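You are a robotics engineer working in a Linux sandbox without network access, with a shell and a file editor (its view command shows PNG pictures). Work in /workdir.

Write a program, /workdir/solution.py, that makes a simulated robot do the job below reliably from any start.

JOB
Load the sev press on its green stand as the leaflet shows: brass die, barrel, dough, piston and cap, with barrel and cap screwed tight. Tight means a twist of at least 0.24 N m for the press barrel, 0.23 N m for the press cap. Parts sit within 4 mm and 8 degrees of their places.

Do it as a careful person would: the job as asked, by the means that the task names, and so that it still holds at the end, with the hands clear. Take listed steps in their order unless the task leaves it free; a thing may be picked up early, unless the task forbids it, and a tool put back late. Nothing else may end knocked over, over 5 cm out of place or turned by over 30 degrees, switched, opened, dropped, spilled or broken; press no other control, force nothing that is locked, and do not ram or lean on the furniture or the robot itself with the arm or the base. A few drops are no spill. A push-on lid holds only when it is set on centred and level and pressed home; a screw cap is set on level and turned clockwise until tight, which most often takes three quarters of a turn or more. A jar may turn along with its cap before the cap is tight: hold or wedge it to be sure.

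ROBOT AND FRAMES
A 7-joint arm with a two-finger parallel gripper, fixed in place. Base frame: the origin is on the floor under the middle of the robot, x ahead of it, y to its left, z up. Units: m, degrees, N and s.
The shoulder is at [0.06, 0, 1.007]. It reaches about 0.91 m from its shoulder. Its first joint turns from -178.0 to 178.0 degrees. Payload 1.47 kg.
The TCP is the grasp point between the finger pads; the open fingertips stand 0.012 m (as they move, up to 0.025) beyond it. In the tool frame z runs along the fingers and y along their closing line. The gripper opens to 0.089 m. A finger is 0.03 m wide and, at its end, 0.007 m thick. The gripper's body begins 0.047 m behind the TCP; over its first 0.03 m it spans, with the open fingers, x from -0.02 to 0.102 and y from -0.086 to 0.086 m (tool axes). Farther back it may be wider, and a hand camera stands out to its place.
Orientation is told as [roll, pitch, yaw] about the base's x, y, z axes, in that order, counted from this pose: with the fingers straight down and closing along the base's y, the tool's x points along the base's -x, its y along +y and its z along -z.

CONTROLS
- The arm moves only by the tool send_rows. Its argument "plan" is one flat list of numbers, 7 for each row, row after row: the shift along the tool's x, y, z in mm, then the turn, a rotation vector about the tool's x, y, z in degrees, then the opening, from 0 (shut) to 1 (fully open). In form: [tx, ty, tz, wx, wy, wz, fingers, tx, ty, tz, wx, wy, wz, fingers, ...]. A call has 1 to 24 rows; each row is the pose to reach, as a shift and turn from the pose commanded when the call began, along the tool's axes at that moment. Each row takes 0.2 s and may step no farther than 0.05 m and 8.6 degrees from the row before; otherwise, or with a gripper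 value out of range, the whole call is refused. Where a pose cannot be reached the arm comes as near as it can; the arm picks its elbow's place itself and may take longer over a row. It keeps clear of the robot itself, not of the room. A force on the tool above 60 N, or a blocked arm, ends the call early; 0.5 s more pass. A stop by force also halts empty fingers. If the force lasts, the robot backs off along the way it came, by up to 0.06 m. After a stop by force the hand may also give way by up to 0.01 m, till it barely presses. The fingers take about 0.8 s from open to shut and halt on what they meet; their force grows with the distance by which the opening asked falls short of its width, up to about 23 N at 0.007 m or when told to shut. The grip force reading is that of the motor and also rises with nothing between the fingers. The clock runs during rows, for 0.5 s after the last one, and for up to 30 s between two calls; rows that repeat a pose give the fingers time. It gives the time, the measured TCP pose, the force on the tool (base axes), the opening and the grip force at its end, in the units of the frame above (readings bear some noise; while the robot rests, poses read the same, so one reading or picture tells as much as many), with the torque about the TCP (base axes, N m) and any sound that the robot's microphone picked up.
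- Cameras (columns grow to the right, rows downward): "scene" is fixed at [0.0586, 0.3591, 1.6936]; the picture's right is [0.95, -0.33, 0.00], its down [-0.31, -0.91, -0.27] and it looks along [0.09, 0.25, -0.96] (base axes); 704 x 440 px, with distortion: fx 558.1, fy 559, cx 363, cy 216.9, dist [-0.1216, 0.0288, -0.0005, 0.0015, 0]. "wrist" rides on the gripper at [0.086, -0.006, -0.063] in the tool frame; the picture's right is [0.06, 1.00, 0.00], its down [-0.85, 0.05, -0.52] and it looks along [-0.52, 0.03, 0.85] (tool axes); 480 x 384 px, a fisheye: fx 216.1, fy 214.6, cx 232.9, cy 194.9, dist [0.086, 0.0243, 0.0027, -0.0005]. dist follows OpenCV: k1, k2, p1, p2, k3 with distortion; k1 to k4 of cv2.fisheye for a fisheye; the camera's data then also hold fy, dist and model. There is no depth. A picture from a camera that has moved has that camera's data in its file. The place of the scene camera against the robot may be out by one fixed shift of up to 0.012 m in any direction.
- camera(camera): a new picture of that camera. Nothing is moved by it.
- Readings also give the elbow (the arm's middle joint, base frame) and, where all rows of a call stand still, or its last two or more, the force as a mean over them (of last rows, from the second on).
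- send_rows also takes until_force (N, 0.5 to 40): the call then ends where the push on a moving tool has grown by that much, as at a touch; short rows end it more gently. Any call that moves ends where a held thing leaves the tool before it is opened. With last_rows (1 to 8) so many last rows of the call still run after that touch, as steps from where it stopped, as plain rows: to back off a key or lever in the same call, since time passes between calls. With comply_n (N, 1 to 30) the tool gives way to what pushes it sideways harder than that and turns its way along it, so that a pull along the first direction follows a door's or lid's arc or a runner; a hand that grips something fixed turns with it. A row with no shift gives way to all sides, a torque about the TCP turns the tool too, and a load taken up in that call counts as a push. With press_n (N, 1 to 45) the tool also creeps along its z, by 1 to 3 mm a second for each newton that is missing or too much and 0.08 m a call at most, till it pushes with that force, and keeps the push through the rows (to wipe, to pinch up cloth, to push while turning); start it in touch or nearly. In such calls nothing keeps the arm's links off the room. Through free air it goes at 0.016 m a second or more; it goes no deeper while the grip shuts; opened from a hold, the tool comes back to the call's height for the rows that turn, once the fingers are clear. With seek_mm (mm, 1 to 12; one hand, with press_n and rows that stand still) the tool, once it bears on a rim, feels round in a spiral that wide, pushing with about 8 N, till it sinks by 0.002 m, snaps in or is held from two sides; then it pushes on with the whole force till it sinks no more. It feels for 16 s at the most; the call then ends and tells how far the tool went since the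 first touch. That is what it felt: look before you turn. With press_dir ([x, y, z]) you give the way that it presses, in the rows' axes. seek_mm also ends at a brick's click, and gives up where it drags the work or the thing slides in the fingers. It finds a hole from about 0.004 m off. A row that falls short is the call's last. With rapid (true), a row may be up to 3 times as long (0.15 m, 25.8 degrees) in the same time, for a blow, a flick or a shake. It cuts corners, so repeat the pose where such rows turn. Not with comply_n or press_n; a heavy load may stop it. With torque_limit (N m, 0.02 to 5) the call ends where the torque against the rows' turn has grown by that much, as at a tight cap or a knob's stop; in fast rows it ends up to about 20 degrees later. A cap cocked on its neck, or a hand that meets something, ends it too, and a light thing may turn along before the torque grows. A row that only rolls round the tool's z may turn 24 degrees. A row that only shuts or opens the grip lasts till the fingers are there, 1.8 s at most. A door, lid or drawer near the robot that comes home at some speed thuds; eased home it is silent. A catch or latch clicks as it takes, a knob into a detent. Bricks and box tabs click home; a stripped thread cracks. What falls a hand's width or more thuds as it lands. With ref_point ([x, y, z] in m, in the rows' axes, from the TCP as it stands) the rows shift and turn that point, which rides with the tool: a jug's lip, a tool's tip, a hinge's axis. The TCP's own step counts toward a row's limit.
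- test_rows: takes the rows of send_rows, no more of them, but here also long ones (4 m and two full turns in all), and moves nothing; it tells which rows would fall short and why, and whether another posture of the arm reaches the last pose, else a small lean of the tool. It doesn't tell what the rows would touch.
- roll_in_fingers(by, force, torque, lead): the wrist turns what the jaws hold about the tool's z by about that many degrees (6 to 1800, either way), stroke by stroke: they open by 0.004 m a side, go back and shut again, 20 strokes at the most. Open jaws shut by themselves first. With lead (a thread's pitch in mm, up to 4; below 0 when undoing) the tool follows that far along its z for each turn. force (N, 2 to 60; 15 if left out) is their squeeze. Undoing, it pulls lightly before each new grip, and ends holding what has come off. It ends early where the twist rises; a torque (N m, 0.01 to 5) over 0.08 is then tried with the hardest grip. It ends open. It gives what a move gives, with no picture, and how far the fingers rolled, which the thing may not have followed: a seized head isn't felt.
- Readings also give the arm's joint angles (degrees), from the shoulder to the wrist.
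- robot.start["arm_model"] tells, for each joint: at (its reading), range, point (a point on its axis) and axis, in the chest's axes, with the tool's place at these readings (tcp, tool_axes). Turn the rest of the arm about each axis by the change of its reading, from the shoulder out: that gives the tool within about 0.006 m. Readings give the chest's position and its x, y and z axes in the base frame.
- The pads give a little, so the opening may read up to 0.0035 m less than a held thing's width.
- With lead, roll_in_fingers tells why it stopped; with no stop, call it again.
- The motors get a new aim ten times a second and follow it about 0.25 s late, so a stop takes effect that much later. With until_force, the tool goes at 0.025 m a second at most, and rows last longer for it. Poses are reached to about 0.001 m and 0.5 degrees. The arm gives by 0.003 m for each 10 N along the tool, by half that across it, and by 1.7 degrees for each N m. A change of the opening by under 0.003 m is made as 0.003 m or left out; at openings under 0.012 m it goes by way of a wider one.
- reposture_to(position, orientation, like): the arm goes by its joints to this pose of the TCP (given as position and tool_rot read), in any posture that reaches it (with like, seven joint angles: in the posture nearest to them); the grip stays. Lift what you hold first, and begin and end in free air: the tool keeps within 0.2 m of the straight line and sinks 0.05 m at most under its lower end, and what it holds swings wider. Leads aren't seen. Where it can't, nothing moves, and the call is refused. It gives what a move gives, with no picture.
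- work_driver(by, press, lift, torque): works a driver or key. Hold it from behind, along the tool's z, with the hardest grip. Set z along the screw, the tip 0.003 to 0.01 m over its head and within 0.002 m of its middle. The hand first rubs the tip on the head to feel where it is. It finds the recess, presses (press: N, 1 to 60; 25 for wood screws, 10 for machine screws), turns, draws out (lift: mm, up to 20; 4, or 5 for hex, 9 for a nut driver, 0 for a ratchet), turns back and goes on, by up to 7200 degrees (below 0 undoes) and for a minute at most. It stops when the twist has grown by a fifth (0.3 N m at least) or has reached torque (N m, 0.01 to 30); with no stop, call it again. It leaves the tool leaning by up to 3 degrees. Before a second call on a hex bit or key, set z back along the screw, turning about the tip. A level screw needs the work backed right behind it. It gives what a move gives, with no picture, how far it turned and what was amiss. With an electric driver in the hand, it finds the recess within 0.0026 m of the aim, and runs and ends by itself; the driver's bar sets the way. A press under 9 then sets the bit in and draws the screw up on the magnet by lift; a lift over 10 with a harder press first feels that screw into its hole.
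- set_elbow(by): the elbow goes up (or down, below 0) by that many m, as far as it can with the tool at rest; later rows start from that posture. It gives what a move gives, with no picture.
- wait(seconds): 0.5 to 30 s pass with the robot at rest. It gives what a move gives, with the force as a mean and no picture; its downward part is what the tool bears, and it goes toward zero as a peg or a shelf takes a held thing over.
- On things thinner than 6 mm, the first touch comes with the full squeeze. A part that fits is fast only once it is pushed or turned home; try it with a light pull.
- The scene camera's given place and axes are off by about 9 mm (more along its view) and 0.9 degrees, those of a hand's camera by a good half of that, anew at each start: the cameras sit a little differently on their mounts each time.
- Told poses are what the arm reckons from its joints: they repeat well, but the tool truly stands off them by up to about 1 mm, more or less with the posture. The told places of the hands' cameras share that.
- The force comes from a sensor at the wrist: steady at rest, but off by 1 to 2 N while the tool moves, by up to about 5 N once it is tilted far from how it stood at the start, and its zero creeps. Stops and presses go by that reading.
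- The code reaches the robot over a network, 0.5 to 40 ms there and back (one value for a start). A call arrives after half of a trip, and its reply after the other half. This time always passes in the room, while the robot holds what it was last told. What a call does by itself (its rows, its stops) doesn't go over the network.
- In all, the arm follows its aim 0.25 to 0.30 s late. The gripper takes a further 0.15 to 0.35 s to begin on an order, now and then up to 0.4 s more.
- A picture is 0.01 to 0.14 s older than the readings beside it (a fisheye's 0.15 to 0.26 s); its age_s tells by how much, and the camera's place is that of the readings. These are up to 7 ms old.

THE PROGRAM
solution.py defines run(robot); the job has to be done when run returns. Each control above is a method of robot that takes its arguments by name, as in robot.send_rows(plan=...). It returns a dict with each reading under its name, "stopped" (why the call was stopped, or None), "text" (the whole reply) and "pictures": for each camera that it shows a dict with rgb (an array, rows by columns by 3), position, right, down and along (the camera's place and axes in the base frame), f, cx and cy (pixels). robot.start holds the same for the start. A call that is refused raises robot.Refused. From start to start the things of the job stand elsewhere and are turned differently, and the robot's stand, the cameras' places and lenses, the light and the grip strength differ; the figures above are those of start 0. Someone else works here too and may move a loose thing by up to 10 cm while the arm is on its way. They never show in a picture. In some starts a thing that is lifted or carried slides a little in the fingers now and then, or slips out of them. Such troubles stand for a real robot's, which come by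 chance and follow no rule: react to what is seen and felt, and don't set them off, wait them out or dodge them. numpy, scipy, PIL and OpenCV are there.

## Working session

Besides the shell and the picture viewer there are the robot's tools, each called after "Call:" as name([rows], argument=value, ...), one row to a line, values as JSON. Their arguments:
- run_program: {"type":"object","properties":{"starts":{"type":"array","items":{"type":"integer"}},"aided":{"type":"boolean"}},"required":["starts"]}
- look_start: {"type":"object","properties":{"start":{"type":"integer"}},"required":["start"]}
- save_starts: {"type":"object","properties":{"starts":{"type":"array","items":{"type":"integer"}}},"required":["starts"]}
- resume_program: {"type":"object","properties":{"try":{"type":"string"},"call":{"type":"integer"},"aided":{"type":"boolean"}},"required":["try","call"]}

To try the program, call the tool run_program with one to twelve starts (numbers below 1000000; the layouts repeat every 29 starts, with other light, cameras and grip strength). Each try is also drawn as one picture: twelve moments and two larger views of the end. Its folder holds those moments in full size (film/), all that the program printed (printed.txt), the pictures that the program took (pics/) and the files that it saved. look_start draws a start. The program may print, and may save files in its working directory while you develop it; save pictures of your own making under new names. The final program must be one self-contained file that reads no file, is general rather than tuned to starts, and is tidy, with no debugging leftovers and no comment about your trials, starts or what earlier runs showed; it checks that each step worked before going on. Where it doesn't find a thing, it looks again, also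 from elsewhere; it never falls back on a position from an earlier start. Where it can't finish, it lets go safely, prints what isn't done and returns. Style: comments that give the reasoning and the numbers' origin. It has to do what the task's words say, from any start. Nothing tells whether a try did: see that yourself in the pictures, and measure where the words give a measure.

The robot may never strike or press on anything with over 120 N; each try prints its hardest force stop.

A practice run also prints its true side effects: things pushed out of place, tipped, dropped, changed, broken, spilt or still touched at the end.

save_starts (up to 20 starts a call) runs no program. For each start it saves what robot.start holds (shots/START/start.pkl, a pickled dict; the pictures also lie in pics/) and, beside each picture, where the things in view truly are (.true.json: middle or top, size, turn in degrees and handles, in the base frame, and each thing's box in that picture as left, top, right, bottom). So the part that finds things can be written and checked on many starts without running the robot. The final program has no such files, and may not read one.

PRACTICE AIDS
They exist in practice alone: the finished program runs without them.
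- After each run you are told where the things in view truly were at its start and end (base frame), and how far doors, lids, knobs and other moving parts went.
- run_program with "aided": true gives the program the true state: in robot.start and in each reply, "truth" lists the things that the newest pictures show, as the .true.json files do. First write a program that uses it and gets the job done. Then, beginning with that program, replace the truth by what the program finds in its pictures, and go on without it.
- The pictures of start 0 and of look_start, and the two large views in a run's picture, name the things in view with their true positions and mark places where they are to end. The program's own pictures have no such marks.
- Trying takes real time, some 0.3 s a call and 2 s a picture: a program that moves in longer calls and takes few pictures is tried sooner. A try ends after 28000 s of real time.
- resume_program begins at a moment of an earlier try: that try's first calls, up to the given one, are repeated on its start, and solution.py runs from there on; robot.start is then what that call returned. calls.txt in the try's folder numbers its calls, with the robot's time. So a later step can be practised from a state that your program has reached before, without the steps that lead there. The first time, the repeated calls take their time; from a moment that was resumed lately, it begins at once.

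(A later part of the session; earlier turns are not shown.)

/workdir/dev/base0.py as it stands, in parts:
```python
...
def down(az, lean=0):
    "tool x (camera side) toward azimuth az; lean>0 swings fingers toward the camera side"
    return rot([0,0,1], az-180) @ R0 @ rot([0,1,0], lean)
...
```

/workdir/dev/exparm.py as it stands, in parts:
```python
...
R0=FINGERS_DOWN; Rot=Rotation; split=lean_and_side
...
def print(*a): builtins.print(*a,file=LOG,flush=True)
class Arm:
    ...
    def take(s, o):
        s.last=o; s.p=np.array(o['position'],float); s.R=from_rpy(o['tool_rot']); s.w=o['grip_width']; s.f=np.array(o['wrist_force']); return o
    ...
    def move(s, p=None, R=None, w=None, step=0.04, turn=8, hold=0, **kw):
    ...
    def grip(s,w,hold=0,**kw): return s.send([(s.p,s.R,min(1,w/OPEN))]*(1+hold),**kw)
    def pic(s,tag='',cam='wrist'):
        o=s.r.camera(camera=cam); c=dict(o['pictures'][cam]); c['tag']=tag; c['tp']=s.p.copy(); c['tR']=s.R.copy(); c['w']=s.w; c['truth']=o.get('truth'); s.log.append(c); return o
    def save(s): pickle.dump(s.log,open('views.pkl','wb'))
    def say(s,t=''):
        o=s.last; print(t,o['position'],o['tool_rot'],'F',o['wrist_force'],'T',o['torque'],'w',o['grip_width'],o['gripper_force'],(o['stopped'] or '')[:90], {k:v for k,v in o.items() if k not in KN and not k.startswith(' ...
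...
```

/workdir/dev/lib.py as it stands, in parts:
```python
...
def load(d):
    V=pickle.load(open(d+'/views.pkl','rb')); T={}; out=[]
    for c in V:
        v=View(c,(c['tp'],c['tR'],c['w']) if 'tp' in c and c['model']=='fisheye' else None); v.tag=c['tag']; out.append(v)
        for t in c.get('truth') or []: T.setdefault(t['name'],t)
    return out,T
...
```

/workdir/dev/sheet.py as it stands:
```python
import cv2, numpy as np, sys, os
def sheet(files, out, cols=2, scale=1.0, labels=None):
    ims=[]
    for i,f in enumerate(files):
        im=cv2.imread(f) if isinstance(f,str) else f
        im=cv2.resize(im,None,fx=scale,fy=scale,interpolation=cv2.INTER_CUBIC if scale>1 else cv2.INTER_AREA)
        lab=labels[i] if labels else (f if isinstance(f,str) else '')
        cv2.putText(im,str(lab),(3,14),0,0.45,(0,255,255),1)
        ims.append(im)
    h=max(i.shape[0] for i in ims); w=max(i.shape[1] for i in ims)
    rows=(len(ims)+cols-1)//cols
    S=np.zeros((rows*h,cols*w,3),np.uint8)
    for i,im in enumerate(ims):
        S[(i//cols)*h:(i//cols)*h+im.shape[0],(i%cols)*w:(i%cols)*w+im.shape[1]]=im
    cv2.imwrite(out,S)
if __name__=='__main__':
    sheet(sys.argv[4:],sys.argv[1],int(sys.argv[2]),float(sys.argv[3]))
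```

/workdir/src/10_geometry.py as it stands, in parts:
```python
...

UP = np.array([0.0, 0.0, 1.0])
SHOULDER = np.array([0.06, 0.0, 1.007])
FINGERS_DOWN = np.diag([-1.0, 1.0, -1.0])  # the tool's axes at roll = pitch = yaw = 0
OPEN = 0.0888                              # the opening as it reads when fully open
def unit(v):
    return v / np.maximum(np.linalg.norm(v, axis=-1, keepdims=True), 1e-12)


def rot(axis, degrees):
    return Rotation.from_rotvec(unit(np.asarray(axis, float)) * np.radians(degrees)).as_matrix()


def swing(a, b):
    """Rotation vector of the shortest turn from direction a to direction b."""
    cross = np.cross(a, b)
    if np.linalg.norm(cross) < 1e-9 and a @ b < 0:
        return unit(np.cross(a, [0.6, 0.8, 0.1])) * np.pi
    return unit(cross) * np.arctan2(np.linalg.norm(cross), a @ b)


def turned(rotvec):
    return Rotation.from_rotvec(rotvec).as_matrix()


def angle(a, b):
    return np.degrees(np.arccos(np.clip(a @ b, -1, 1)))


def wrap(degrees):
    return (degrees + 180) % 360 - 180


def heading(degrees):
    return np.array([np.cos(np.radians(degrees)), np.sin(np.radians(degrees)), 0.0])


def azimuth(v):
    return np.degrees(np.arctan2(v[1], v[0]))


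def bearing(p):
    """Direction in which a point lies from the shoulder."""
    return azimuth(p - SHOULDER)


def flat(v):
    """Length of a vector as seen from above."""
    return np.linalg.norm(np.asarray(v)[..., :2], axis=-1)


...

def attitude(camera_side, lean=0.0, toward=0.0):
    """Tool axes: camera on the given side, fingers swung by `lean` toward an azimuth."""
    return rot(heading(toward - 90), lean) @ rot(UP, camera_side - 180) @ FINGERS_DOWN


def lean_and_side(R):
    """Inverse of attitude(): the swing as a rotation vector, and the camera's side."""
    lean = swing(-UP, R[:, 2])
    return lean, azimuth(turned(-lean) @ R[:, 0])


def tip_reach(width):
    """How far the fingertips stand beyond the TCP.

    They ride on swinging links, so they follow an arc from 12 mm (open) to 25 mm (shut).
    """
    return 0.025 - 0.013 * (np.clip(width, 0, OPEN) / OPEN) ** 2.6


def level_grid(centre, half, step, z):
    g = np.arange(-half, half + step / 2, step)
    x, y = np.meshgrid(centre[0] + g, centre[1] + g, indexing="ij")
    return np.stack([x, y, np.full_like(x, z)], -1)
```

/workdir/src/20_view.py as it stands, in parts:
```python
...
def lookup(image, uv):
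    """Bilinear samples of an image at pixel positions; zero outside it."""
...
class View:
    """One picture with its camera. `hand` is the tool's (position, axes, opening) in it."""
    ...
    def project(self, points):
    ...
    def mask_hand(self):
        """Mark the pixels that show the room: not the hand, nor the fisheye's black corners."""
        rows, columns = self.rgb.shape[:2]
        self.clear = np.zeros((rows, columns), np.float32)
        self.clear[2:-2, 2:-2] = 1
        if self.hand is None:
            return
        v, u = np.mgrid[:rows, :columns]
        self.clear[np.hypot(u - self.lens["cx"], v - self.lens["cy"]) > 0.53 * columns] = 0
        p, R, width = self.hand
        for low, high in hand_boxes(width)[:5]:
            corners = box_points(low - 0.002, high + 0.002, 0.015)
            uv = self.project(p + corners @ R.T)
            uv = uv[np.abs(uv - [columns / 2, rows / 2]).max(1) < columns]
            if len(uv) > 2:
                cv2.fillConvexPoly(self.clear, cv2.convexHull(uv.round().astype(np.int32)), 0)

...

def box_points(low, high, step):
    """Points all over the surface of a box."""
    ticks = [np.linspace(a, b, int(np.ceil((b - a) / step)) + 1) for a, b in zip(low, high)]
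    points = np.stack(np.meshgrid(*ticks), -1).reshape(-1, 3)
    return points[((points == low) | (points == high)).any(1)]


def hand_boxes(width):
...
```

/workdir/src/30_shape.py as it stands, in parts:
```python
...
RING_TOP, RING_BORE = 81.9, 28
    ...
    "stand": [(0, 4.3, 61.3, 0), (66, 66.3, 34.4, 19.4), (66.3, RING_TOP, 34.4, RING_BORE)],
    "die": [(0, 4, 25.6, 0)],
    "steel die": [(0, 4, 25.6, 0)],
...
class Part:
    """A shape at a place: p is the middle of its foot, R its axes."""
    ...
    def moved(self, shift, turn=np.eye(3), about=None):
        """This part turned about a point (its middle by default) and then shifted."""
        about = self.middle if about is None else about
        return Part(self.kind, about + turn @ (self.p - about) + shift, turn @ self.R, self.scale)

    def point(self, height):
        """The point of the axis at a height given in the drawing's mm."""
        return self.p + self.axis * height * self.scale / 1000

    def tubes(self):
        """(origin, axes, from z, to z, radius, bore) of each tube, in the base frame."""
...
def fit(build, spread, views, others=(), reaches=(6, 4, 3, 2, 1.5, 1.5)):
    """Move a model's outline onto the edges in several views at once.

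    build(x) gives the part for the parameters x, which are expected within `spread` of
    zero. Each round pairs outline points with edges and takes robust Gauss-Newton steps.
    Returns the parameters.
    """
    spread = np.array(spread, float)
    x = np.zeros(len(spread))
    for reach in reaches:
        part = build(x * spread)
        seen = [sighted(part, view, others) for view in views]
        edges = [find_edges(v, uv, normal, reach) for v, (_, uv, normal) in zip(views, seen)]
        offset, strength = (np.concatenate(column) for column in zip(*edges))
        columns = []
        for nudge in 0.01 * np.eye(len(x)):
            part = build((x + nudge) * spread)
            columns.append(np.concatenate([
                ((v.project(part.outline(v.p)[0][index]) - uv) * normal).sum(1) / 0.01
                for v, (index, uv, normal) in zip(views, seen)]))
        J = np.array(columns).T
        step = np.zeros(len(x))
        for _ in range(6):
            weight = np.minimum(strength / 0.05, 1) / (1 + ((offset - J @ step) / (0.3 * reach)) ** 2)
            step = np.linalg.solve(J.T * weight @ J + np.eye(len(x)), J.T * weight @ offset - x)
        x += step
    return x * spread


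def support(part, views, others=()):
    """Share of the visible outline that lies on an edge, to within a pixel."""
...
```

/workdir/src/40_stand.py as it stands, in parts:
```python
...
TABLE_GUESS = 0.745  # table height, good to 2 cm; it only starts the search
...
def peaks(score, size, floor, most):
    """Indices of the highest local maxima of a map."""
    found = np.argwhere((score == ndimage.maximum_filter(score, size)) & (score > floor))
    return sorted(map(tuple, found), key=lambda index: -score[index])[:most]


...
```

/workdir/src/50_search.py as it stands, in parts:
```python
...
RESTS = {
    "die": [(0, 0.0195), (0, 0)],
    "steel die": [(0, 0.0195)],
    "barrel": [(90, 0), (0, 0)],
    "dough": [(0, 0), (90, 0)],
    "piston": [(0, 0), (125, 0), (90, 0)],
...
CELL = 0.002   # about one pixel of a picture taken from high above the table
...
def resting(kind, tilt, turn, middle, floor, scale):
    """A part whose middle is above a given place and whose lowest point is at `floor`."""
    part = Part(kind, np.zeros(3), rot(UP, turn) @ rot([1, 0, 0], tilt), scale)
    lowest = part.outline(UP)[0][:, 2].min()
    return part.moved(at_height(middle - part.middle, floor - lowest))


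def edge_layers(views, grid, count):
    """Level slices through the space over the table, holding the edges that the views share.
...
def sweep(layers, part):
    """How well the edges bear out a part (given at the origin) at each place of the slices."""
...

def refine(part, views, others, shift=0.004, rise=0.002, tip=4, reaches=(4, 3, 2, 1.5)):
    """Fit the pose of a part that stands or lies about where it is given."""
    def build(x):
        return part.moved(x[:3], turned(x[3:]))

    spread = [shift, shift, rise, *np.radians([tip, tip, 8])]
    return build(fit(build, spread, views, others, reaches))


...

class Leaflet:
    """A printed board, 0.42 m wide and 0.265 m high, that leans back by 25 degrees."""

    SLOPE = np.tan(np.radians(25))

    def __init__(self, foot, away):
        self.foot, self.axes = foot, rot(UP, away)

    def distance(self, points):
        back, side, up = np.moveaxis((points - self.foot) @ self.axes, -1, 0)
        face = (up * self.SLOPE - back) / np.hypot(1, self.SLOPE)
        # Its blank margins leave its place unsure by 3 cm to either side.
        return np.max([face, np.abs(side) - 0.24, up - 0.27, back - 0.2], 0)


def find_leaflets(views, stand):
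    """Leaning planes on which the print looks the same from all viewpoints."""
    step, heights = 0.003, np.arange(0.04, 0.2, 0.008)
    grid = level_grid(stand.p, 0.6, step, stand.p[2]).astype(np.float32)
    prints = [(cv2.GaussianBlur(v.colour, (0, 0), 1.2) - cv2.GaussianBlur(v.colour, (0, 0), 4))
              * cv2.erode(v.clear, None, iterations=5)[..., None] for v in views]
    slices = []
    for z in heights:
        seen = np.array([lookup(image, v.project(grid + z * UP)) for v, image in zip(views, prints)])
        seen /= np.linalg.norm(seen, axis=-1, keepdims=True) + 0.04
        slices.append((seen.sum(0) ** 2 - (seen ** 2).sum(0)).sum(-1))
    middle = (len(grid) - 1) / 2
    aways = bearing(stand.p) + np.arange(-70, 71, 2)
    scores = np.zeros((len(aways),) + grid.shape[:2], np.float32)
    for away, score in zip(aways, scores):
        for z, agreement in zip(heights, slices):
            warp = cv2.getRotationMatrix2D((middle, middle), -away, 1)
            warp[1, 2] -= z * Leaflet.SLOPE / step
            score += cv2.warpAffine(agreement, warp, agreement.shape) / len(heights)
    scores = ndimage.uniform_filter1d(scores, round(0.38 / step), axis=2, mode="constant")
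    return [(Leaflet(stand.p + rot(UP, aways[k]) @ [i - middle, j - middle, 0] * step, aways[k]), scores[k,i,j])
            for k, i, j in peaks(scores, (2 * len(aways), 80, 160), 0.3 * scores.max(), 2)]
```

View /workdir/pics/a.png

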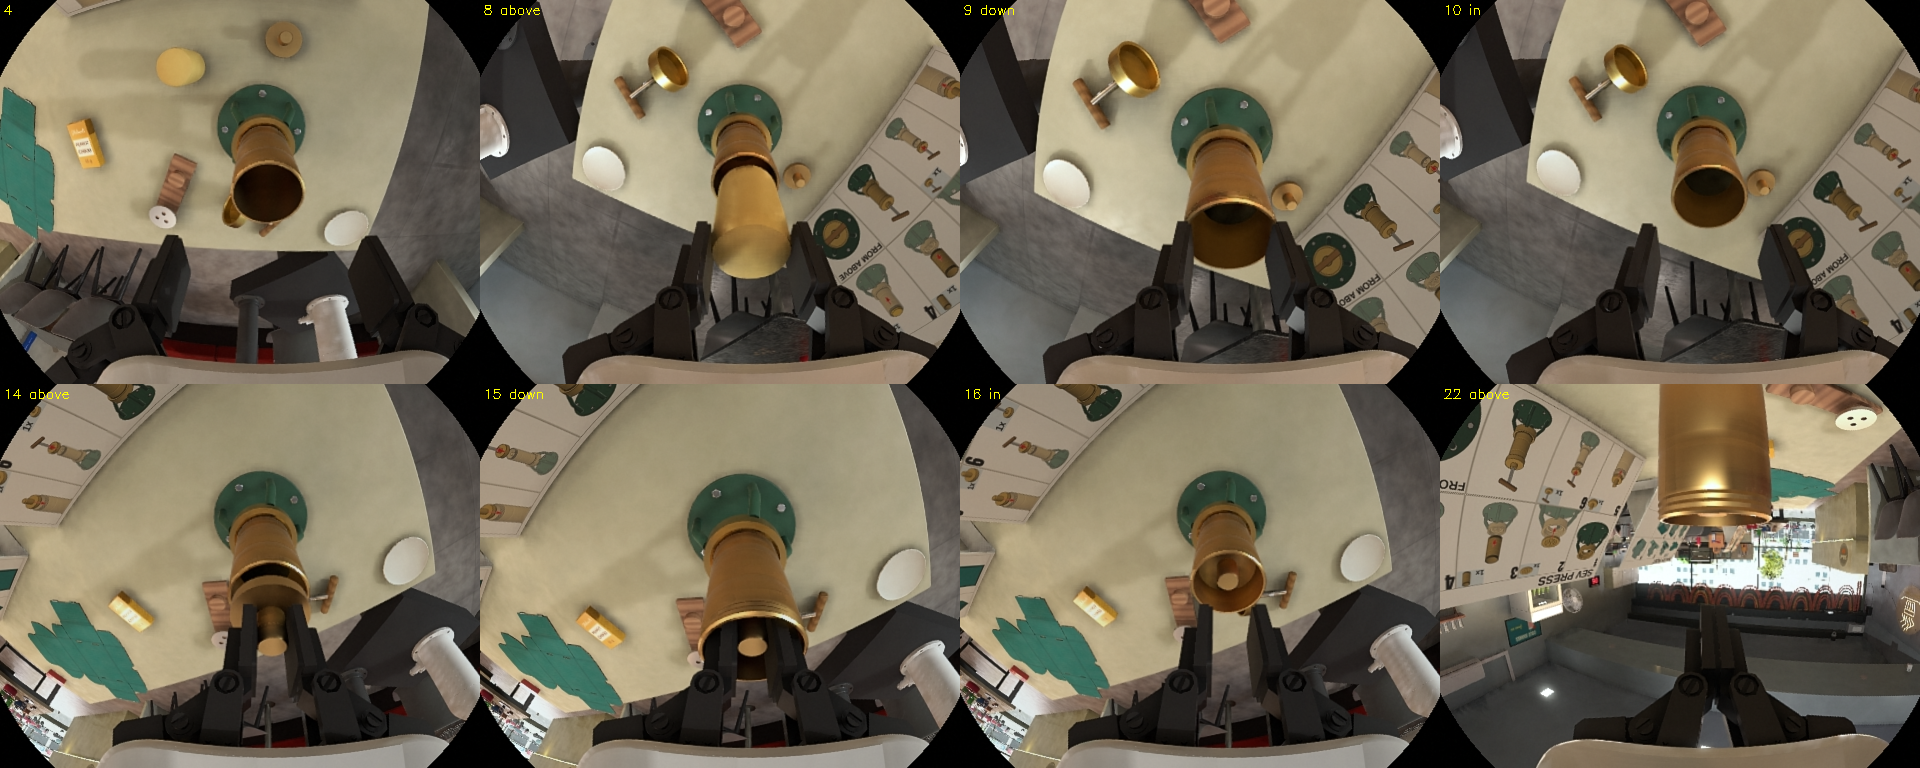

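```bash
cd /workdir && cat > src/60_chain.py <<'E'


# ---------------------------------------------------------------- kinematics

class Chain:
    """The arm's kinematics, for many poses at once. Joint angles are in degrees."""

    def __init__(self, start):
        model, chest = start["arm_model"], np.array(start["chest position"])
        self.at, self.axis = np.array(model["at"]), unit(np.array(model["axis"]))
        self.point, self.tcp = chest + model["point"], chest + model["tcp"]
        self.tool = np.array(model["tool_axes"]).T
        # Keep 10 degrees from every stop, and the elbow from being straight or folded up.
        self.low, self.high = (np.array(model["range"]) + [10, -10]).T
        self.low[3], self.high[3] = 36, 150

    def forward(self, q):
        """TCP positions, tool axes, and a point and the axis of each joint."""
        R, shift = np.tile(np.eye(3), (len(q), 1, 1)), np.zeros((len(q), 3))
        points, axes = [], []
        for point, axis, change in zip(self.point, self.axis, np.radians(q - self.at).T):
            points.append(R @ point + shift)
            axes.append(R @ axis)
            R = R @ turned(change[:, None] * axis)
            shift = points[-1] - R @ point
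        return R @ self.tcp + shift, R @ self.tool, np.stack(points, 1), np.stack(axes, 1)

    def solve(self, P, R):
        """Elbow-up joint angles for tool poses, and their strain: 0 easy, inf out of reach."""
        out = bearing(P - 0.25 * R[:, :, 2])  # the wrist is 0.25 m behind the TCP
        q = np.tile([0.0, 20, 0, 100, 0, 60, 0], (len(P), 1))
        q[:, 0], q[:, 6] = out, wrap(out - camera_side(R))
        for step_count in range(24):
            p, r, points, axes = self.forward(q)
            miss = np.hstack([P - p, 0.2 * rotvec(R @ r.transpose(0, 2, 1))])
            J = np.concatenate([np.cross(axes, p[:, None] - points), 0.2 * axes], 2)
            J[:, 2] = 0  # the third joint would only swing the elbow aside
            gram = J.transpose(0, 2, 1) @ J + 2e-4 * np.eye(6)
            step = np.degrees(J @ np.linalg.solve(gram, miss[..., None]))[..., 0]
            q += step / np.maximum(np.abs(step).max(1, keepdims=True) / 20, 1)
            q[:, 6] = wrap(q[:, 6])
            q[:, :6] = np.clip(q, self.low, self.high)[:, :6]
        spare = np.minimum(q - self.low, self.high - q).min(1)
        # A straight wrist makes its two roll joints race, so it counts as strain too.
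        strain = np.clip(1 - spare / 15, 0, 1) + np.clip(1 - q[:, 5] / 25, 0, 1.5)
        return q, np.where((np.linalg.norm(miss, axis=1) < 0.0005) & (spare >= 0), strain, np.inf)
E
python - <<'E'
s=open('/workdir/src/10_geometry.py').read()
s=s.replace("np.degrees(np.arctan2(v[1], v[0]))","np.degrees(np.arctan2(v[..., 1], v[..., 0]))")
s=s.replace('''def angle(a, b):''','''def rotvec(R):
    return Rotation.from_matrix(R).as_rotvec()


def angle(a, b):''')
s=s.replace('''def turned(rotvec):
    return Rotation.from_rotvec(rotvec)''','''def turned(vector):
    return Rotation.from_rotvec(vector)''')
s=s.replace('''def tip_reach''','''def camera_side(R):
    """The side on which the camera is once the fingers are swung straight down."""
    x, z = R[..., 0], R[..., 2]
    return azimuth(x + z * x[..., 2:] / (1.001 - z[..., 2:]))


def tip_reach''').replace("def attitude(camera_side,","def attitude(side,").replace("rot(UP, camera_side - 180)","rot(UP, side - 180)").replace("** 2.6","** 3")
open('/workdir/src/10_geometry.py','w').write(s)
E
cat > dev/t9.py <<'E'
from lib import *
c=Chain(pickle.load(open('shots/7/start.pkl','rb')))
def rpy(r): return Rotation.from_euler('xyz', r, degrees=True).as_matrix() @ FINGERS_DOWN
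for q,p,r in (([54.0, 37.8, -11.7, 107.6, 96.2, 113.5, -143.0],[0.2271, 0.5219, 0.9803],[179.7, 74.5, 143.2]),([72.0, 4.7, -18.7, 126.4, 84.3, 61.1, 55.2],[0.2238, 0.5187, 0.9903],[0.2, -66.2, 123.4])):
    P,R,_,_=c.forward(np.array([q])); print(P-p,np.degrees(rotvec(R[0]@rpy(r).T)), c.solve(np.array([p]),rpy(r)[None]))
q=np.tile([0,0,0,0,0,0,0.],(40,1)); q[:,3]=np.arange(40); pts=c.forward(q)[2]; d=np.linalg.norm(pts[:,5]-pts[:,0],axis=1); print(d.argmax(),d.max(),d[36])
for r in (0.47,0.6,0.72):
  for cam in (0,180):
    A=np.arange(0,181,15); R=np.array([attitude(a+cam,90,a) for a in A]); P=np.tile([0.06+r,0,0.88],(len(A),1)); t=time.time(); q,s=c.solve(P,R); print(r,cam,np.round(s,1), q[:,6].round())
for z in (0.77,0.85,0.92,1.0,1.03,1.06):
    o=[]
    for lean in (0,10,20,30,45):
        rr=np.arange(0.2,0.9,0.005); P=np.stack([0.06+rr,0*rr,0*rr+z],1); t=time.time(); q,s=c.solve(P,np.tile(attitude(0,lean,0),(len(rr),1,1))); o.append((round(float(rr[s<9].min()),3),round(float(rr[s<9].max()),3)))
    print(z,o,round(time.time()-t,3))
E
python dev/t9.py
cat > dev/run1.py <<'E'
def run(robot):
    a=Arm(robot); a.mount=np.zeros(6); a.T={}; c=robot.start['pictures']['scene']
    try:
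        al=np.array(c['along']); P=np.array(c['position'])+0.36*al; b=bearing(P)
        for f,step in ((1,0.0004),(1.5,0.001),(2,0.005)):
            a.move(a.p+UP*step*20,step=step,until_force=f); a.say('noise')
        R=attitude(b+70,90,b+70); R=turned(swing(R[:,0],-al))@R; P=P+R[:,2]*0.06
        a.move(a.p+0.1*UP); a.move(P,R,hold=3); a.say('at')
        for w in (OPEN,0.06,0.025):
            a.grip(w,hold=3); a.pic('y','scene')
        t=a.last['t']; R=R@rot(UP,90); q,s=Chain(robot.start).solve(P[None],R[None]); print(q,s)
        a.take(robot.reposture_to(position=P.tolist(),orientation=Rot.from_matrix(R@R0.T).as_euler('xyz',degrees=True).tolist(),like=q[0].tolist())); a.say('rep'); print(a.last['t']-t,a.last['joint angles'])
        a.grip(0.025,hold=3); a.pic('x','scene')
    finally: a.save()
E
cat src/*.py dev/exparm.py dev/run1.py > solution.py
```

```text
[[-0.0003  0.0002  0.0006]] [ 0.0194 -0.0525  0.0752] (array([[  44.1592,   37.2654,    0.    ,  107.5483,   91.5745,  107.9689, -143.373 ]]), array([0.]))
[[-0.0001 -0.0003 -0.0005]] [-0.0783 -0.0099  0.0099] (array([[ 53.8333,   4.4614,   0.    , 126.3762,  83.4595,  59.7867,  55.3201]]), array([0.]))
23 0.6489000007381386 0.6446977571516512
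0.47 0 [inf inf inf 1.  0.6 0.2 0.  0.  0.  inf inf inf inf] [   0. -175. -171. -165. -159. -154. -149. -146. -143. -136.  -35.  -15. -180.]
0.47 180 [inf inf inf 0.5 0.  0.  0.  0.  0.  inf inf inf inf] [-180.    5.    9.   15.   21.   26.   31.   34.   37.   45.  145.  165.    1.]
0.6 0 [inf inf 0.9 0.4 0.  0.  0.  inf inf inf inf inf inf] [  -0. -172. -163. -155. -148. -141. -133. -116.  -59.  -23.  -13.   -4. -175.]
0.6 180 [inf 0.3 0.  0.  0.  0.  0.  inf inf inf inf inf inf] [180.   8.  17.  25.  32.  39.  47.  64. 121. 157. 167. 176.   6.]
0.72 0 [1.5 inf 0.3 0.  0.  0.5 inf inf inf inf inf inf inf] [  -0. -167. -155. -144. -134. -120. -102.  -56.  -24.  -13.   -7.   -1. -175.]
0.72 180 [inf 0.4 0.  0.  0.  0.5 inf inf inf inf inf inf inf] [180.  13.  25.  36.  46.  60.  78. 124. 156. 167. 173. 179.   7.]
0.77 [(0.37, 0.72), (0.415, 0.76), (0.45, 0.795), (0.48, 0.83), (0.5, 0.86)] 0.02
0.85 [(0.355, 0.71), (0.405, 0.755), (0.445, 0.795), (0.485, 0.83), (0.52, 0.87)] 0.02
0.92 [(0.325, 0.7), (0.375, 0.745), (0.425, 0.785), (0.47, 0.825), (0.52, 0.87)] 0.021
1.0 [(0.245, 0.67), (0.31, 0.72), (0.375, 0.765), (0.43, 0.81), (0.5, 0.86)] 0.02
1.03 [(0.2, 0.66), (0.27, 0.71), (0.34, 0.755), (0.405, 0.8), (0.485, 0.855)] 0.02
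1.06 [(0.2, 0.645), (0.2, 0.695), (0.295, 0.745), (0.375, 0.79), (0.465, 0.845)] 0.02
```

Call:
run_program(starts=[14])

```text
start 14: the program ran to its end; ended at 37 s after 16 calls; force stops 0; side effects: none; picture: runs/016_start14/film.png
truly, at the start (base frame, m): 
truly, at the end (base frame, m): brass sev die middle [0.516, 0.391, 0.761], turned -179.0 degrees; gram flour dough middle [0.43, 0.161, 0.772], turned -54.0 degrees; press cap middle [0.633, 0.324, 0.758], turned -94.0 degrees
```

```bash
cd /workdir && cut -c1-230 runs/016_start14/log.txt; cat > dev/t10.py <<'E'
from lib import *
V=pickle.load(open('runs/016_start14/views.pkl','rb')); ims=[]
for c in V:
    v=View(c); a,b=np.meshgrid(np.arange(-0.12,0.12,0.0005),np.arange(-0.30,0.05,0.0005))
    P=c['tp']+a[...,None]*c['tR'][:,1 if c['tag']=='y' else 0]+b[...,None]*c['tR'][:,2]
    im=np.clip(255*(lookup(v.rgb,v.project(P))/255)**0.6,0,255).astype(np.uint8)[...,::-1].copy()
    for x in range(0,480,40):
        for y in range(0,700,40): cv2.circle(im,(x,y),3 if (x,y)==(240,600) else 1,(0,0,255),-1)
    ims.append(im)
sheet(ims,'pics/a.png',4,1,[c['w'] for c in V])
E
python dev/t10.py
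```

```text
noise [0.4054, -0.1467, 1.0634] [0.1, -0.2, 0.0] F [-0.2, 0.0, 0.0] T [-0.02, -0.04, 0.0] w 0.0889 0.0  
noise [0.4054, -0.1468, 1.0835] [0.1, -0.2, 0.0] F [-0.2, 0.0, 0.2] T [-0.01, -0.02, -0.01] w 0.0889 0.0  
noise [0.4055, -0.1464, 1.1842] [0.1, -0.2, 0.0] F [-0.1, 0.1, -0.1] T [-0.03, -0.01, -0.01] w 0.0889 0.1  
at [0.3162, 0.318, 1.3649] [50.8, 71.1, -15.7] F [-0.1, -1.9, 2.1] T [-0.25, -0.1, -0.1] w 0.0889 0.0  
[[ 13.383  -19.6823   0.     103.8594  78.4838  99.6136 -11.1662]] [0.]
rep [0.3153, 0.3186, 1.3651] [-77.4, 14.7, -154.8] F [-0.3, -1.8, 2.1] T [-0.24, -0.09, -0.13] w 0.0247 0.1  
2.5 [13.7, -19.7, -0.3, 103.9, 78.4, 99.5, -11.1]
```

View /workdir/pics/a.png

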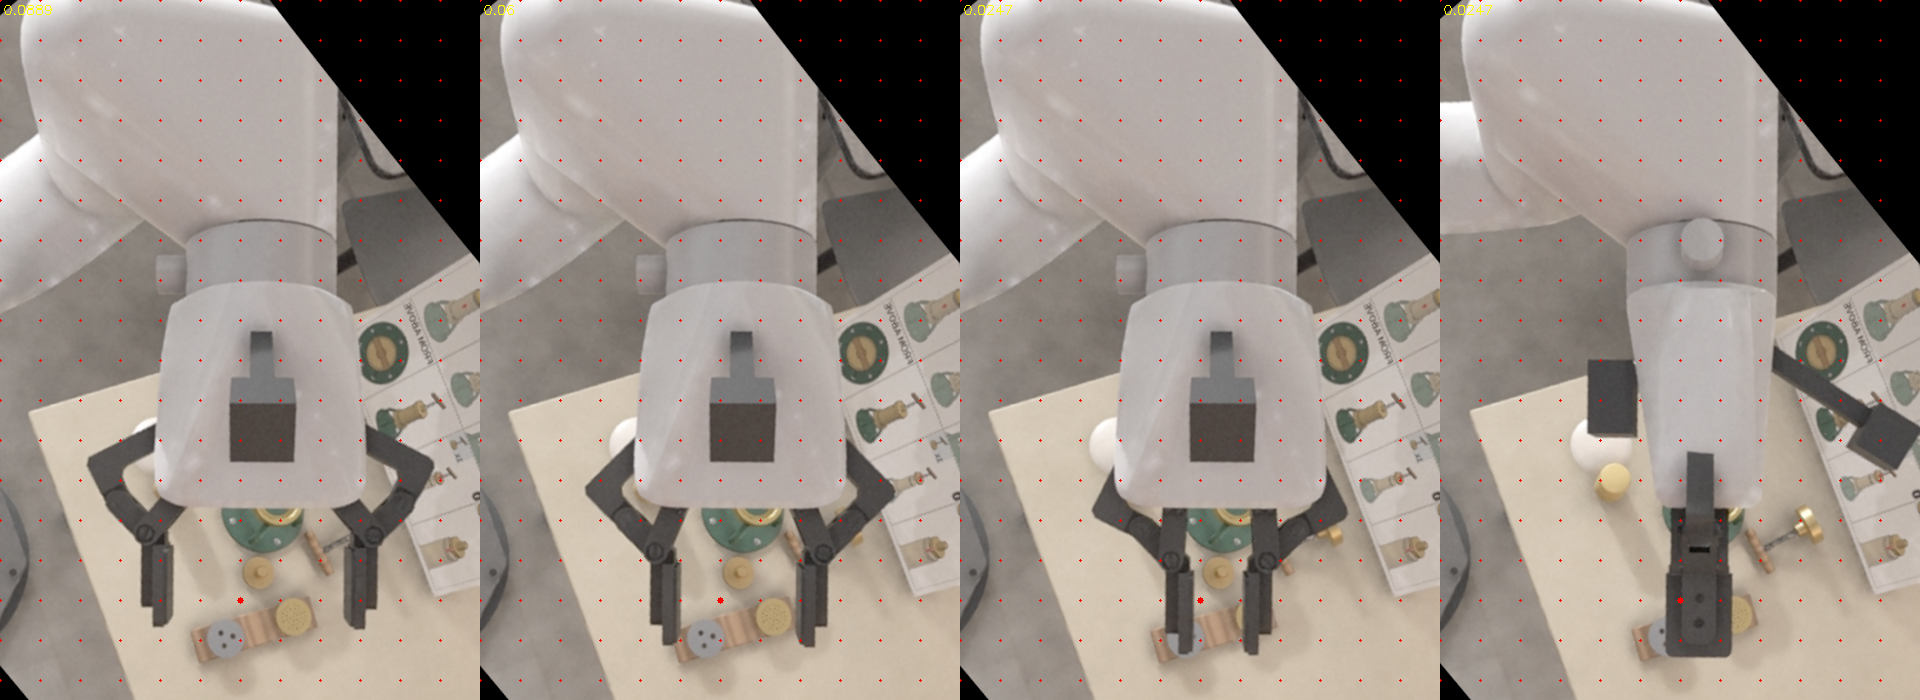

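```bash
cd /workdir && python - <<'E'
s=open('src/10_geometry.py').read()
a=s.index('def lean_and_side'); b=s.index('def camera_side')
s=s[:a]+s[b:]
a=s.index('def tip_reach'); b=s.index('def level_grid')
s=s[:a]+s[b:]
s=s.replace("np.clip(a @ b, -1, 1)","np.clip((a * b).sum(-1), -1, 1)")
s=s.replace("UP = np.array([0.0, 0.0, 1.0])","X, Y, UP = np.eye(3)")
open('src/10_geometry.py','w').write(s)
s=open('src/20_view.py').read()
s=s[:s.index('\n\ndef box_points')]
s=s.replace('''        for low, high in hand_boxes(width)[:5]:
            corners = box_points(low - 0.002, high + 0.002, 0.015)
            uv = self.project(p + corners @ R.T)
''','''        for piece in hand_pieces(width, grow=2):
            uv = self.project(p + piece @ R.T)
''')
open('src/20_view.py','w').write(s)
s=open('src/60_chain.py').read()
s=s.replace("= 36, 150","= 36, 168").replace("for step_count in","for _ in")
open('src/60_chain.py','w').write(s)
s=open('src/30_shape.py').read()
s=s.replace('''    "die": [(0, 4''','''    "legs": [(0, 40, 50, 0), (40, 66, 43, 0)],  # only as an obstacle
    "die": [(0, 4''')
s=s.replace('''    def point(self, height):''','''    def carried(self, p, R):
        """This part, given in the tool's frame, as it stands with the tool at a pose."""
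        return Part(self.kind, p + R @ self.p, R @ self.R, self.scale)

    def in_tool(self, p, R):
        return self.carried(-p @ R, R.T)

    def upturned(self):
        return self.moved(0, rot(self.R[:, 0], 180))

    def skin(self):
        """Points spread over the part's outside."""
        a = np.radians(np.arange(0, 360, 30))
        return np.vstack([p + np.stack([radius * np.cos(a), radius * np.sin(a), 0 * a + z], 1) @ R.T
                          for p, R, z0, z1, radius, _ in self.tubes()
                          for z in np.linspace(z0, z1, int((z1 - z0) / 0.025) + 2)])

    def point(self, height):''')
open('src/30_shape.py','w').write(s)
s=open('src/50_search.py').read()
a=s.index('def refine'); b=s.index('class Leaflet')
s=s[:a]+'''def refine(part, views, others, reaches=(4, 3, 2, 1.5)):
    """Fit the pose of a part that is about where it is given."""
    def build(x):
        return part.moved(x[:3], turned(x[3:]))

    return build(fit(build, [0.004, 0.004, 0.002, 0.1, 0.1, 0.15], views, others, reaches))


def best_of(parts, views, others):
    """The best supported of several fits, with its support."""
    return max(((part, support(part, views, others)) for part in parts), key=lambda pair: pair[1])


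def tipped(part):
    """A part and the same tipped four ways, as by the stand's foot or the table's edge."""
    side = azimuth(part.R[:, 0])
    return [part] + [part.moved(0, rot(heading(side + k), 10)) for k in range(0, 360, 90)]


def yellowness(part, height, radius, views):
    """Median yellow-against-blue on a circle round a part's axis, in the drawing's mm."""
    circle = np.array([heading(a) for a in range(0, 360, 15)]) @ part.R.T
    points = part.point(height) + circle * radius * part.scale / 1000
    samples = [lookup(v.colour, uv)[lookup(v.clear, uv) > 0.99, 1]
               for v in views for uv in [v.project(points)]]
    return np.median(np.concatenate(samples + [[0]]))


def find_parts(kinds, views, centre, room):
    """The most likely pose of each kind of part within 0.4 m of a point."""
    stand = room.press[0]
    grid = level_grid(centre, 0.46, CELL, room.table)
    layers = edge_layers(views, grid, 23)  # up to the height of an upright barrel
    possible = (flat(grid - stand.p) > 0.05) & (room.leaflet.distance(grid) > 0)
    # Brass is yellower than steel by about 0.5; the stand's ring shows how brass looks today.
    least_brass = yellowness(stand, RING_TOP, 31, views) - 0.3
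    found = []
    for kind in kinds:
        for unusual, (tilt, raised) in enumerate(RESTS[kind]):
            period = 360 if tilt and kind in ("cap", "piston") else 180 if tilt or kind == "cap" else 1
            poses = [resting(kind, tilt, turn, np.zeros(3), raised, stand.scale)
                     for turn in range(0, period, 10)]
            scores = np.array([sweep(layers, pose) for pose in poses])
            best = scores.max(0) * possible
            for i, j in peaks(best, 9, 0.2, 4):
                part = refine(poses[scores[:, i, j].argmax()].moved(grid[i, j]), views, room.press)
                share = support(part, views, room.press)
                if 0.3 < share < 0.65 and not unusual and kind in ("dough", "cap"):
                    part, share = best_of([refine(guess, views, room.press) for guess in tipped(part)],
                                          views, room.press)
                if "die" not in kind or (kind == "die") == (yellowness(part, 4, 18, views) > least_brass):
                    found.append((share + best[i, j] - 0.2 * bool(unusual), part))
    # True parts score 1.1 to 1.7. The surest go first, and no two can share a place.
    parts = {}
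    for merit, part in sorted(found, key=lambda pair: -pair[0]):
        if merit > 0.7 and all(flat(other.middle - part.middle) > 0.035 for other in parts.values()):
            parts.setdefault(part.kind, part)
    return parts


def find_free_spots(views, room):
    """Places where plain table top reaches at least 6 cm to all sides, roomiest first."""
    step = 0.004
    grid = level_grid(room.press[0].p, 0.36, step, room.table)
    colour, rough, seen = 0, 0, 1e-6
    for view in views:
        uv = view.project(grid)
        weight = lookup(view.clear, uv) * unit(view.p - grid)[..., 2] ** 8
        colour = colour + weight[..., None] * lookup(view.colour, uv)
        rough = rough + weight * lookup(cv2.dilate(np.hypot(*view.slope).max(2), None), uv)
        seen = seen + weight
    colour /= seen[..., None]
    colour -= np.median(colour[flat(grid - room.press[0].p) < 0.2], 0)
    # Shadows darken the top by up to a third, but hardly change its hue.
    bare = (np.abs(colour + [0.08, 0, 0]) < [0.25, 0.12, 0.1]).all(2) & (rough < 0.035 * seen) & (seen > 0.1)
    width = ndimage.distance_transform_edt(np.pad(bare & (room.leaflet.distance(grid) > 0.02), 1))
    width = width[1:-1:8, 1:-1:8] * step
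    return [grid[8 * i, 8 * j] for i, j in peaks(width, 1, 0.06, None)]


'''+s[b:]
s=s.replace("def find_leaflets(views, stand):\n    \"\"\"Leaning planes on","def find_leaflet(views, stand):\n    \"\"\"The leaning plane on")
a=s.index("    return [(Leaflet(")
s=s[:a]+'''    k, i, j = np.unravel_index(scores.argmax(), scores.shape)
    # The print is densest on the board's right, so its middle is 2 cm left of the peak.
    foot = np.array([i - middle, j - middle, 0]) * step + 0.02 * Y
    return Leaflet(stand.p + rot(UP, aways[k]) @ foot, aways[k])
'''
s=s.replace("rot([1, 0, 0], tilt)","rot(X, tilt)").replace("unsure by 3 cm","unsure by 2 cm").replace("np.abs(side) - 0.24","np.abs(side) - 0.23")
open('src/50_search.py','w').write(s)
E
cat > src/15_hand.py <<'E'


# ---------------------------------------------------------------- the hand's shape

def tip_reach(width):
    """How far the fingertips stand beyond the TCP.

    They ride on swinging links, so they follow an arc from 12 mm (open) to 25 mm (shut).
    """
    return 0.025 - 0.013 * (np.clip(width, 0, OPEN) / OPEN) ** 3


def prism(near, far, step):
    """Points (m) on the solid between two rectangles, each (z, x from, to, y from, to) in mm."""
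    spans = near[2] - near[1], near[4] - near[3], near[0] - far[0]
    ticks = [np.linspace(0, 1, int(np.ceil(span / step)) + 1) for span in spans]
    share = np.stack(np.meshgrid(*ticks), -1).reshape(-1, 3)
    u, v, w = share[((share == 0) | (share == 1)).any(1)].T
    z, x0, x1, y0, y1 = (np.outer(1 - w, near) + np.outer(w, far)).T
    return np.stack([x0 + u * (x1 - x0), y0 + v * (y1 - y0), z], 1) / 1000


def hand_pieces(width, grow=0):
    """The gripper's convex pieces in the tool frame, as measured in pictures of it."""
    y, tip = 500 * width, 1000 * tip_reach(width)
    sections = [((tip + grow, -15.5, 15.5, y, y + 7), (tip - 41, -15.5, 15.5, y, y + 7), 9),      # pad
                ((tip - 9, -9, 9, y + 7, y + 13), (tip - 41, -9, 9, y + 7, y + 13), 12),          # its rib
                ((tip - 41, -14, 14, y + 2, y + 16), (tip - 68, -14, 14, y - 8, y + 40), 15),     # links
                ((tip - 68, -9, 9, y + 10, y + 40), (tip - 90, -9, 9, y + 10, y + 42), 20)]
    wider = grow * np.array([0, -1, 1, -1, 1])
    finger = [prism(near + wider, far + wider, step) for near, far, step in sections]
    body = prism((-48, -25, 25, -51, 51) + wider, (-155, -38, 38, -51, 51) + wider, 22)
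    return finger + [piece * [1, -1, 1] for piece in finger] + [body]


def hand_points(width, eye):
    """Points all over gripper, camera and wrist; `eye` is the camera's place in the tool frame."""
    x, y, z = 1000 * eye
    camera = x - 16, x + 22, y - 16, y + 16
    return np.vstack(hand_pieces(width) + [
        prism((z + 3, *camera), (z - 34, *camera), 20),
        prism((z - 20, x - 20, x - 10, -6, 6), (-125, 35, 45, -6, 6), 20),       # its bracket
        prism((-82, -58, -32, -20, 20), (-120, -58, -32, -20, 20), 26),          # block on the back
        prism((-155, -35, 35, -35, 35), (-300, -38, 38, -38, 38), 36)])
E
cat > src/65_arm.py <<'E'


# ---------------------------------------------------------------- the arm

class Setback(Exception):
    """A step did not come out as planned; it may be tried afresh."""


TURN_STEP = 8  # degrees a row; the robot takes up to 8.6


class Arm:
    """The robot's controls, in terms of base-frame poses, and its latest readings."""

    def __init__(self, robot):
        self.robot = robot
        self.chain = Chain(robot.start)
        self.read(robot.start)
        self.opening = OPEN
        self.mount = np.zeros(6)
        camera = robot.start["pictures"]["wrist"]
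        self.eye = (camera["position"] - self.p) @ self.R
        # Things are best seen a little above the picture's middle, away from the fingers.
        self.gaze = unit(np.array(camera["along"]) - 0.1 * np.array(camera["down"])) @ self.R

    def read(self, reply):
        self.p = np.array(reply["position"], float)
        self.R = Rotation.from_euler("xyz", reply["tool_rot"], degrees=True).as_matrix() @ FINGERS_DOWN
        self.joints = np.array(reply["joint angles"], float)
        self.width, self.squeeze = reply["grip_width"], reply["gripper_force"]
        self.force, self.torque = np.array(reply["wrist_force"]), np.array(reply["torque"])
        self.stopped = reply["stopped"] or ""

    def plan(self, P, R):
        """Rows for a list of poses. Counting from the measured pose cancels the arm's sag."""
        rows = np.column_stack([1000 * (P - self.p) @ self.R, np.degrees(rotvec(self.R.T @ R)),
                                np.full(len(P), np.clip(self.opening / OPEN, 0, 1))])
        return rows.ravel().tolist()

    def follow(self, P, R, **options):
        """Go through poses until they are done or the robot stops; tells whether all were done."""
        for first in range(0, len(P), 24):
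            rows = self.plan(P[first:first + 24], R[first:first + 24])
            self.read(self.robot.send_rows(plan=rows, **options))
            if self.stopped and not any(word in self.stopped for word in ("asked", "left the tool")):
                raise Setback("the arm met something")
            last = min(first + 24, len(P)) - 1
            if self.stopped or not self.is_at(P[last], R[last], 0.004, 0.55 if last < len(P) - 1 else 2):
                return False
        return True

    def is_at(self, p, R, distance, degrees):
        return (np.linalg.norm(p - self.p) < distance
                and np.linalg.norm(rotvec(self.R.T @ R)) < np.radians(degrees))

    def can_follow(self, P, R):
        some = np.unique(np.linspace(0, len(P) - 1, 24).round().astype(int))
        try:
            return not self.robot.test_rows(plan=self.plan(P[some], R[some])).get("would fall short")
        except self.robot.Refused:
            return False

    def line(self, p, R, step, rests=0):
        """Poses along a straight line, the last one repeated for the arm to come to rest."""
        turn = rotvec(R @ self.R.T)
        count = int(max(np.linalg.norm(p - self.p) / step, np.degrees(np.linalg.norm(turn)) / TURN_STEP)) + 1
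        share = np.minimum(np.arange(1, count + rests + 1) / count, 1)[:, None]
        return self.p + share * (p - self.p), turned(share * turn) @ self.R

    def slide(self, p, R=None, step=0.012):
        """A short straight move, repeated once if it leaves the tool off by 0.7 mm or more."""
        R = self.R if R is None else R
        for _ in range(3):
            self.follow(*self.line(p, R, step, rests=2))
            if self.is_at(p, R, 0.0007, 0.6):
                break

    def feel(self, p, force, step, R=None):
        """Go straight toward a point until a touch; returns the way that is left.

        The force reading jumps as the arm sets off, so a touch has to be felt twice.
        """
        R = self.R if R is None else R
        touch = None
        for _ in range(6):
            if self.follow(*self.line(p, R, step), until_force=force):
                break
            if touch is not None and np.linalg.norm(self.p - touch) < 0.0015:
                break
            touch = self.p
        return np.linalg.norm(p - self.p)

    def grip(self, opening):
        self.opening = min(opening, OPEN)
        for _ in range(2):  # the robot cuts the call short if a part shifts in the fingers
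            if self.follow(*self.line(self.p, self.R, 1, rests=2)):
                break

    def settle_elbow(self):
        """Undo the sideways drift that the elbow gathers over many rows, the tool staying put."""
        q, strain = self.chain.solve(self.p[None], self.R[None])
        if np.isfinite(strain[0]) and 35 < np.abs(q[0] - self.joints).max() < 120:
            told = Rotation.from_matrix(self.R @ FINGERS_DOWN).as_euler("xyz", degrees=True)
            with contextlib.suppress(self.robot.Refused):
                self.read(self.robot.reposture_to(position=self.p.tolist(), orientation=told.tolist(),
                                                  like=q[0].tolist()))

    def look(self):
        picture = self.robot.camera(camera="wrist")["pictures"]["wrist"]
        return View(picture, (self.p, self.R, self.width), self.mount)
E
cat > src/70_pilot.py <<'E'


# ---------------------------------------------------------------- finding ways

AMPLE = 0.03    # a gap from which on more room brings no gain
CLUTTER = 0.02  # height of the low things that are not modelled: saucer, die rest, sweet box
LOOSE = 0.075   # height of the tallest loose part, the dough, which may have been put anywhere
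AROUND = np.vstack([np.eye(3), -np.eye(3)])


class Room:
    """What is known to stand on the table."""

    def __init__(self):
        self.table = TABLE_GUESS
        self.leaflet = None
        self.press = []  # the stand and the parts fixed on it
        self.loose = {}
        self.spots = []

    def others(self, kind):
        return self.press + [part for part in self.loose.values() if part.kind != kind]

    def gap(self, points, but=None):
        """Distance of points from everything on the table but one kind of part."""
        gap = np.full(points.shape[:-1], AMPLE)
        if not self.press:
            return gap
        stand = self.press[0]
        for part in self.others(but) + [Part("legs", stand.p, stand.R, stand.scale)]:
            near = ((points - part.middle) ** 2).sum(-1) < 0.11 ** 2
            gap[near] = np.minimum(gap[near], part.distance(points[near]))
        return np.minimum(gap, self.leaflet.distance(points))


def crowding(gap):
    """Cost of a gap: slight down to 6 mm, then steep. The models err on the large side by 4 mm."""
    cost = 0.4 * (1 - gap / AMPLE) + np.maximum(0.006 - gap, 0) / 0.002
    return np.where(gap > -0.004, cost, np.inf)


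class Pilot:
    """Takes the hand, and what it holds, about the room without touching anything."""

    def __init__(self, arm, room):
        self.arm, self.room = arm, room
        self.held = None  # the part in the fingers, in the tool's frame

    def hand(self, width=None):
        return hand_points(self.arm.width if width is None else width, self.arm.eye)

    def spread(self, P, R, q, body):
        """Base-frame points of a body that rides with the tool, followed by the forearm's."""
        joints = self.arm.chain.forward(q)[2]
        forearm = np.linspace(joints[:, 5], joints[:, 3], 6, axis=1)[:, :, None] + 0.055 * AROUND
        return np.concatenate([P[:, None] + body @ R.transpose(0, 2, 1),
                               forearm.reshape(len(P), -1, 3)], 1)

    def cost(self, P, R, back=0, width=None, but=None):
        """How awkward tool poses are when entered straight from P + back; inf if impossible."""
        body = self.hand(width)
        total = np.zeros(len(P))
        for share in (0, 1, 0.25, 0.6) if np.any(back) else (0,):
            live = np.flatnonzero(np.isfinite(total))
            if not len(live):
                break
            at = (P + share * back)[live]
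            q, strain = self.arm.chain.solve(at, R[live])
            points = self.spread(at, R[live], q, body)
            floor = np.full(points.shape[1], CLUTTER - 0.004)
            floor[:len(body)][body[:, 2] > -0.015] = -0.0045  # fingers may go down to the table
            gap = np.minimum(self.room.gap(points, but), points[..., 2] - self.room.table - floor)
            total[live] = np.maximum(total[live], strain + crowding(gap.min(1)))
        return total

    def raised(self, p, R, body, height):
        """Joints for a pose lifted until all of the body is that high, and drawn within reach."""
        lift = max(self.room.table + height - (p + body @ R.T)[:, 2].min(), 0)
        pulls = np.arange(-0.1, 0.2, 0.02)
        P = p + lift * UP - pulls[:, None] * heading(bearing(p))
        q, strain = self.arm.chain.solve(P, np.tile(R, (len(P), 1, 1)))
        return q[np.argmin(strain + 25 * np.abs(pulls))]

    def routes(self, p, R):
        """Clear ways to a pose, lowest first. Blending joint angles keeps them within reach."""
        arm, chain = self.arm, self.arm.chain
        body = np.vstack([self.hand()] + ([self.held.skin()] if self.held else []))
        goal = chain.solve(p[None], R[None])[0][0]
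        for height in (0, 0.11, 0.16, 0.22, 0.27, 0.33):
            stops = [self.raised(*pose, body, height) for pose in ((arm.p, arm.R), (p, R)) if height]
            stops = [arm.joints, *stops, goal]
            q = np.vstack([np.linspace(a, b, int(np.abs(b - a).max() / 2) + 2)
                           for a, b in zip(stops, stops[1:])])
            P, axes = chain.forward(q)[:2]
            points = self.spread(P, axes, q, body)
            gap = np.minimum(self.room.gap(points), AMPLE).min(1)
            headroom = points[..., 2].min(1) - self.room.table - LOOSE
            # The ends may be in tight places, but the way has to open out from there.
            gone = np.r_[0, np.linalg.norm(np.diff(points, axis=0), axis=2).max(1).cumsum()]
            if all((room >= np.minimum(np.minimum(room[0] + 0.1 * gone, room[-1] + 0.1 * (gone[-1] - gone))
                                       - 0.004, need)).all() for room, need in ((gap, 0.02), (headroom, 0))):
                yield self.paced(q, P, axes, p, R)

    def paced(self, q, P, axes, p, R):
        """Rows along a finely sampled way, ending at rest exactly at its goal."""
        shifts = np.linalg.norm(np.diff(P, axis=0), axis=1) / (0.02 if self.held else 0.03)
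        turns = np.degrees(np.linalg.norm(rotvec(axes[1:] @ axes[:-1].transpose(0, 2, 1)), axis=1))
        rows = np.r_[0, np.maximum(np.maximum(shifts, turns / (TURN_STEP - 0.5)), 1e-6).cumsum()]
        count = int(rows[-1]) + 1
        share = np.minimum(np.arange(1, count + 3) / count, 1)
        paced = np.column_stack([np.interp(share * rows[-1], rows, joint) for joint in q.T])
        way, axes = self.arm.chain.forward(paced)[:2]
        return way + np.outer(1 - share, self.arm.p - P[0]) + np.outer(share, p - P[-1]), axes

    def travel(self, P, R, cost, back=0):
        """Go to P + back of the cheapest pose that can be reached; returns its index."""
        arm = self.arm
        if self.room.gap(arm.p + self.hand() @ arm.R.T).min() >= AMPLE and not self.held:
            arm.settle_elbow()
        starts = P + back
        for index in np.argsort(cost)[:min(12, np.isfinite(cost).sum())]:
            for _ in range(3):  # a move may be cut short with nothing amiss
                clear = (way for way in self.routes(starts[index], R[index])
                         if arm.can_follow(np.vstack([way[0], P[index]]), np.vstack([way[1], R[index, None]])))
                way = next(clear, None)
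                if way is None:
                    break
                arrived = arm.follow(*way)
                self.check_hold()
                if arrived:
                    return index
        raise Setback("no clear way was found")

    def check_hold(self):
        if self.held is None:
            return
        # Fingers told to shut close up when they lose a part; on dough they only go slack.
        if self.arm.width < girth(self.held) - (0.012 if self.held.kind == "dough" else 0.005) or self.arm.squeeze < 0.8:
            self.held = None
            raise Setback("it slipped out of the fingers")
E
```

```text
(no output)
```

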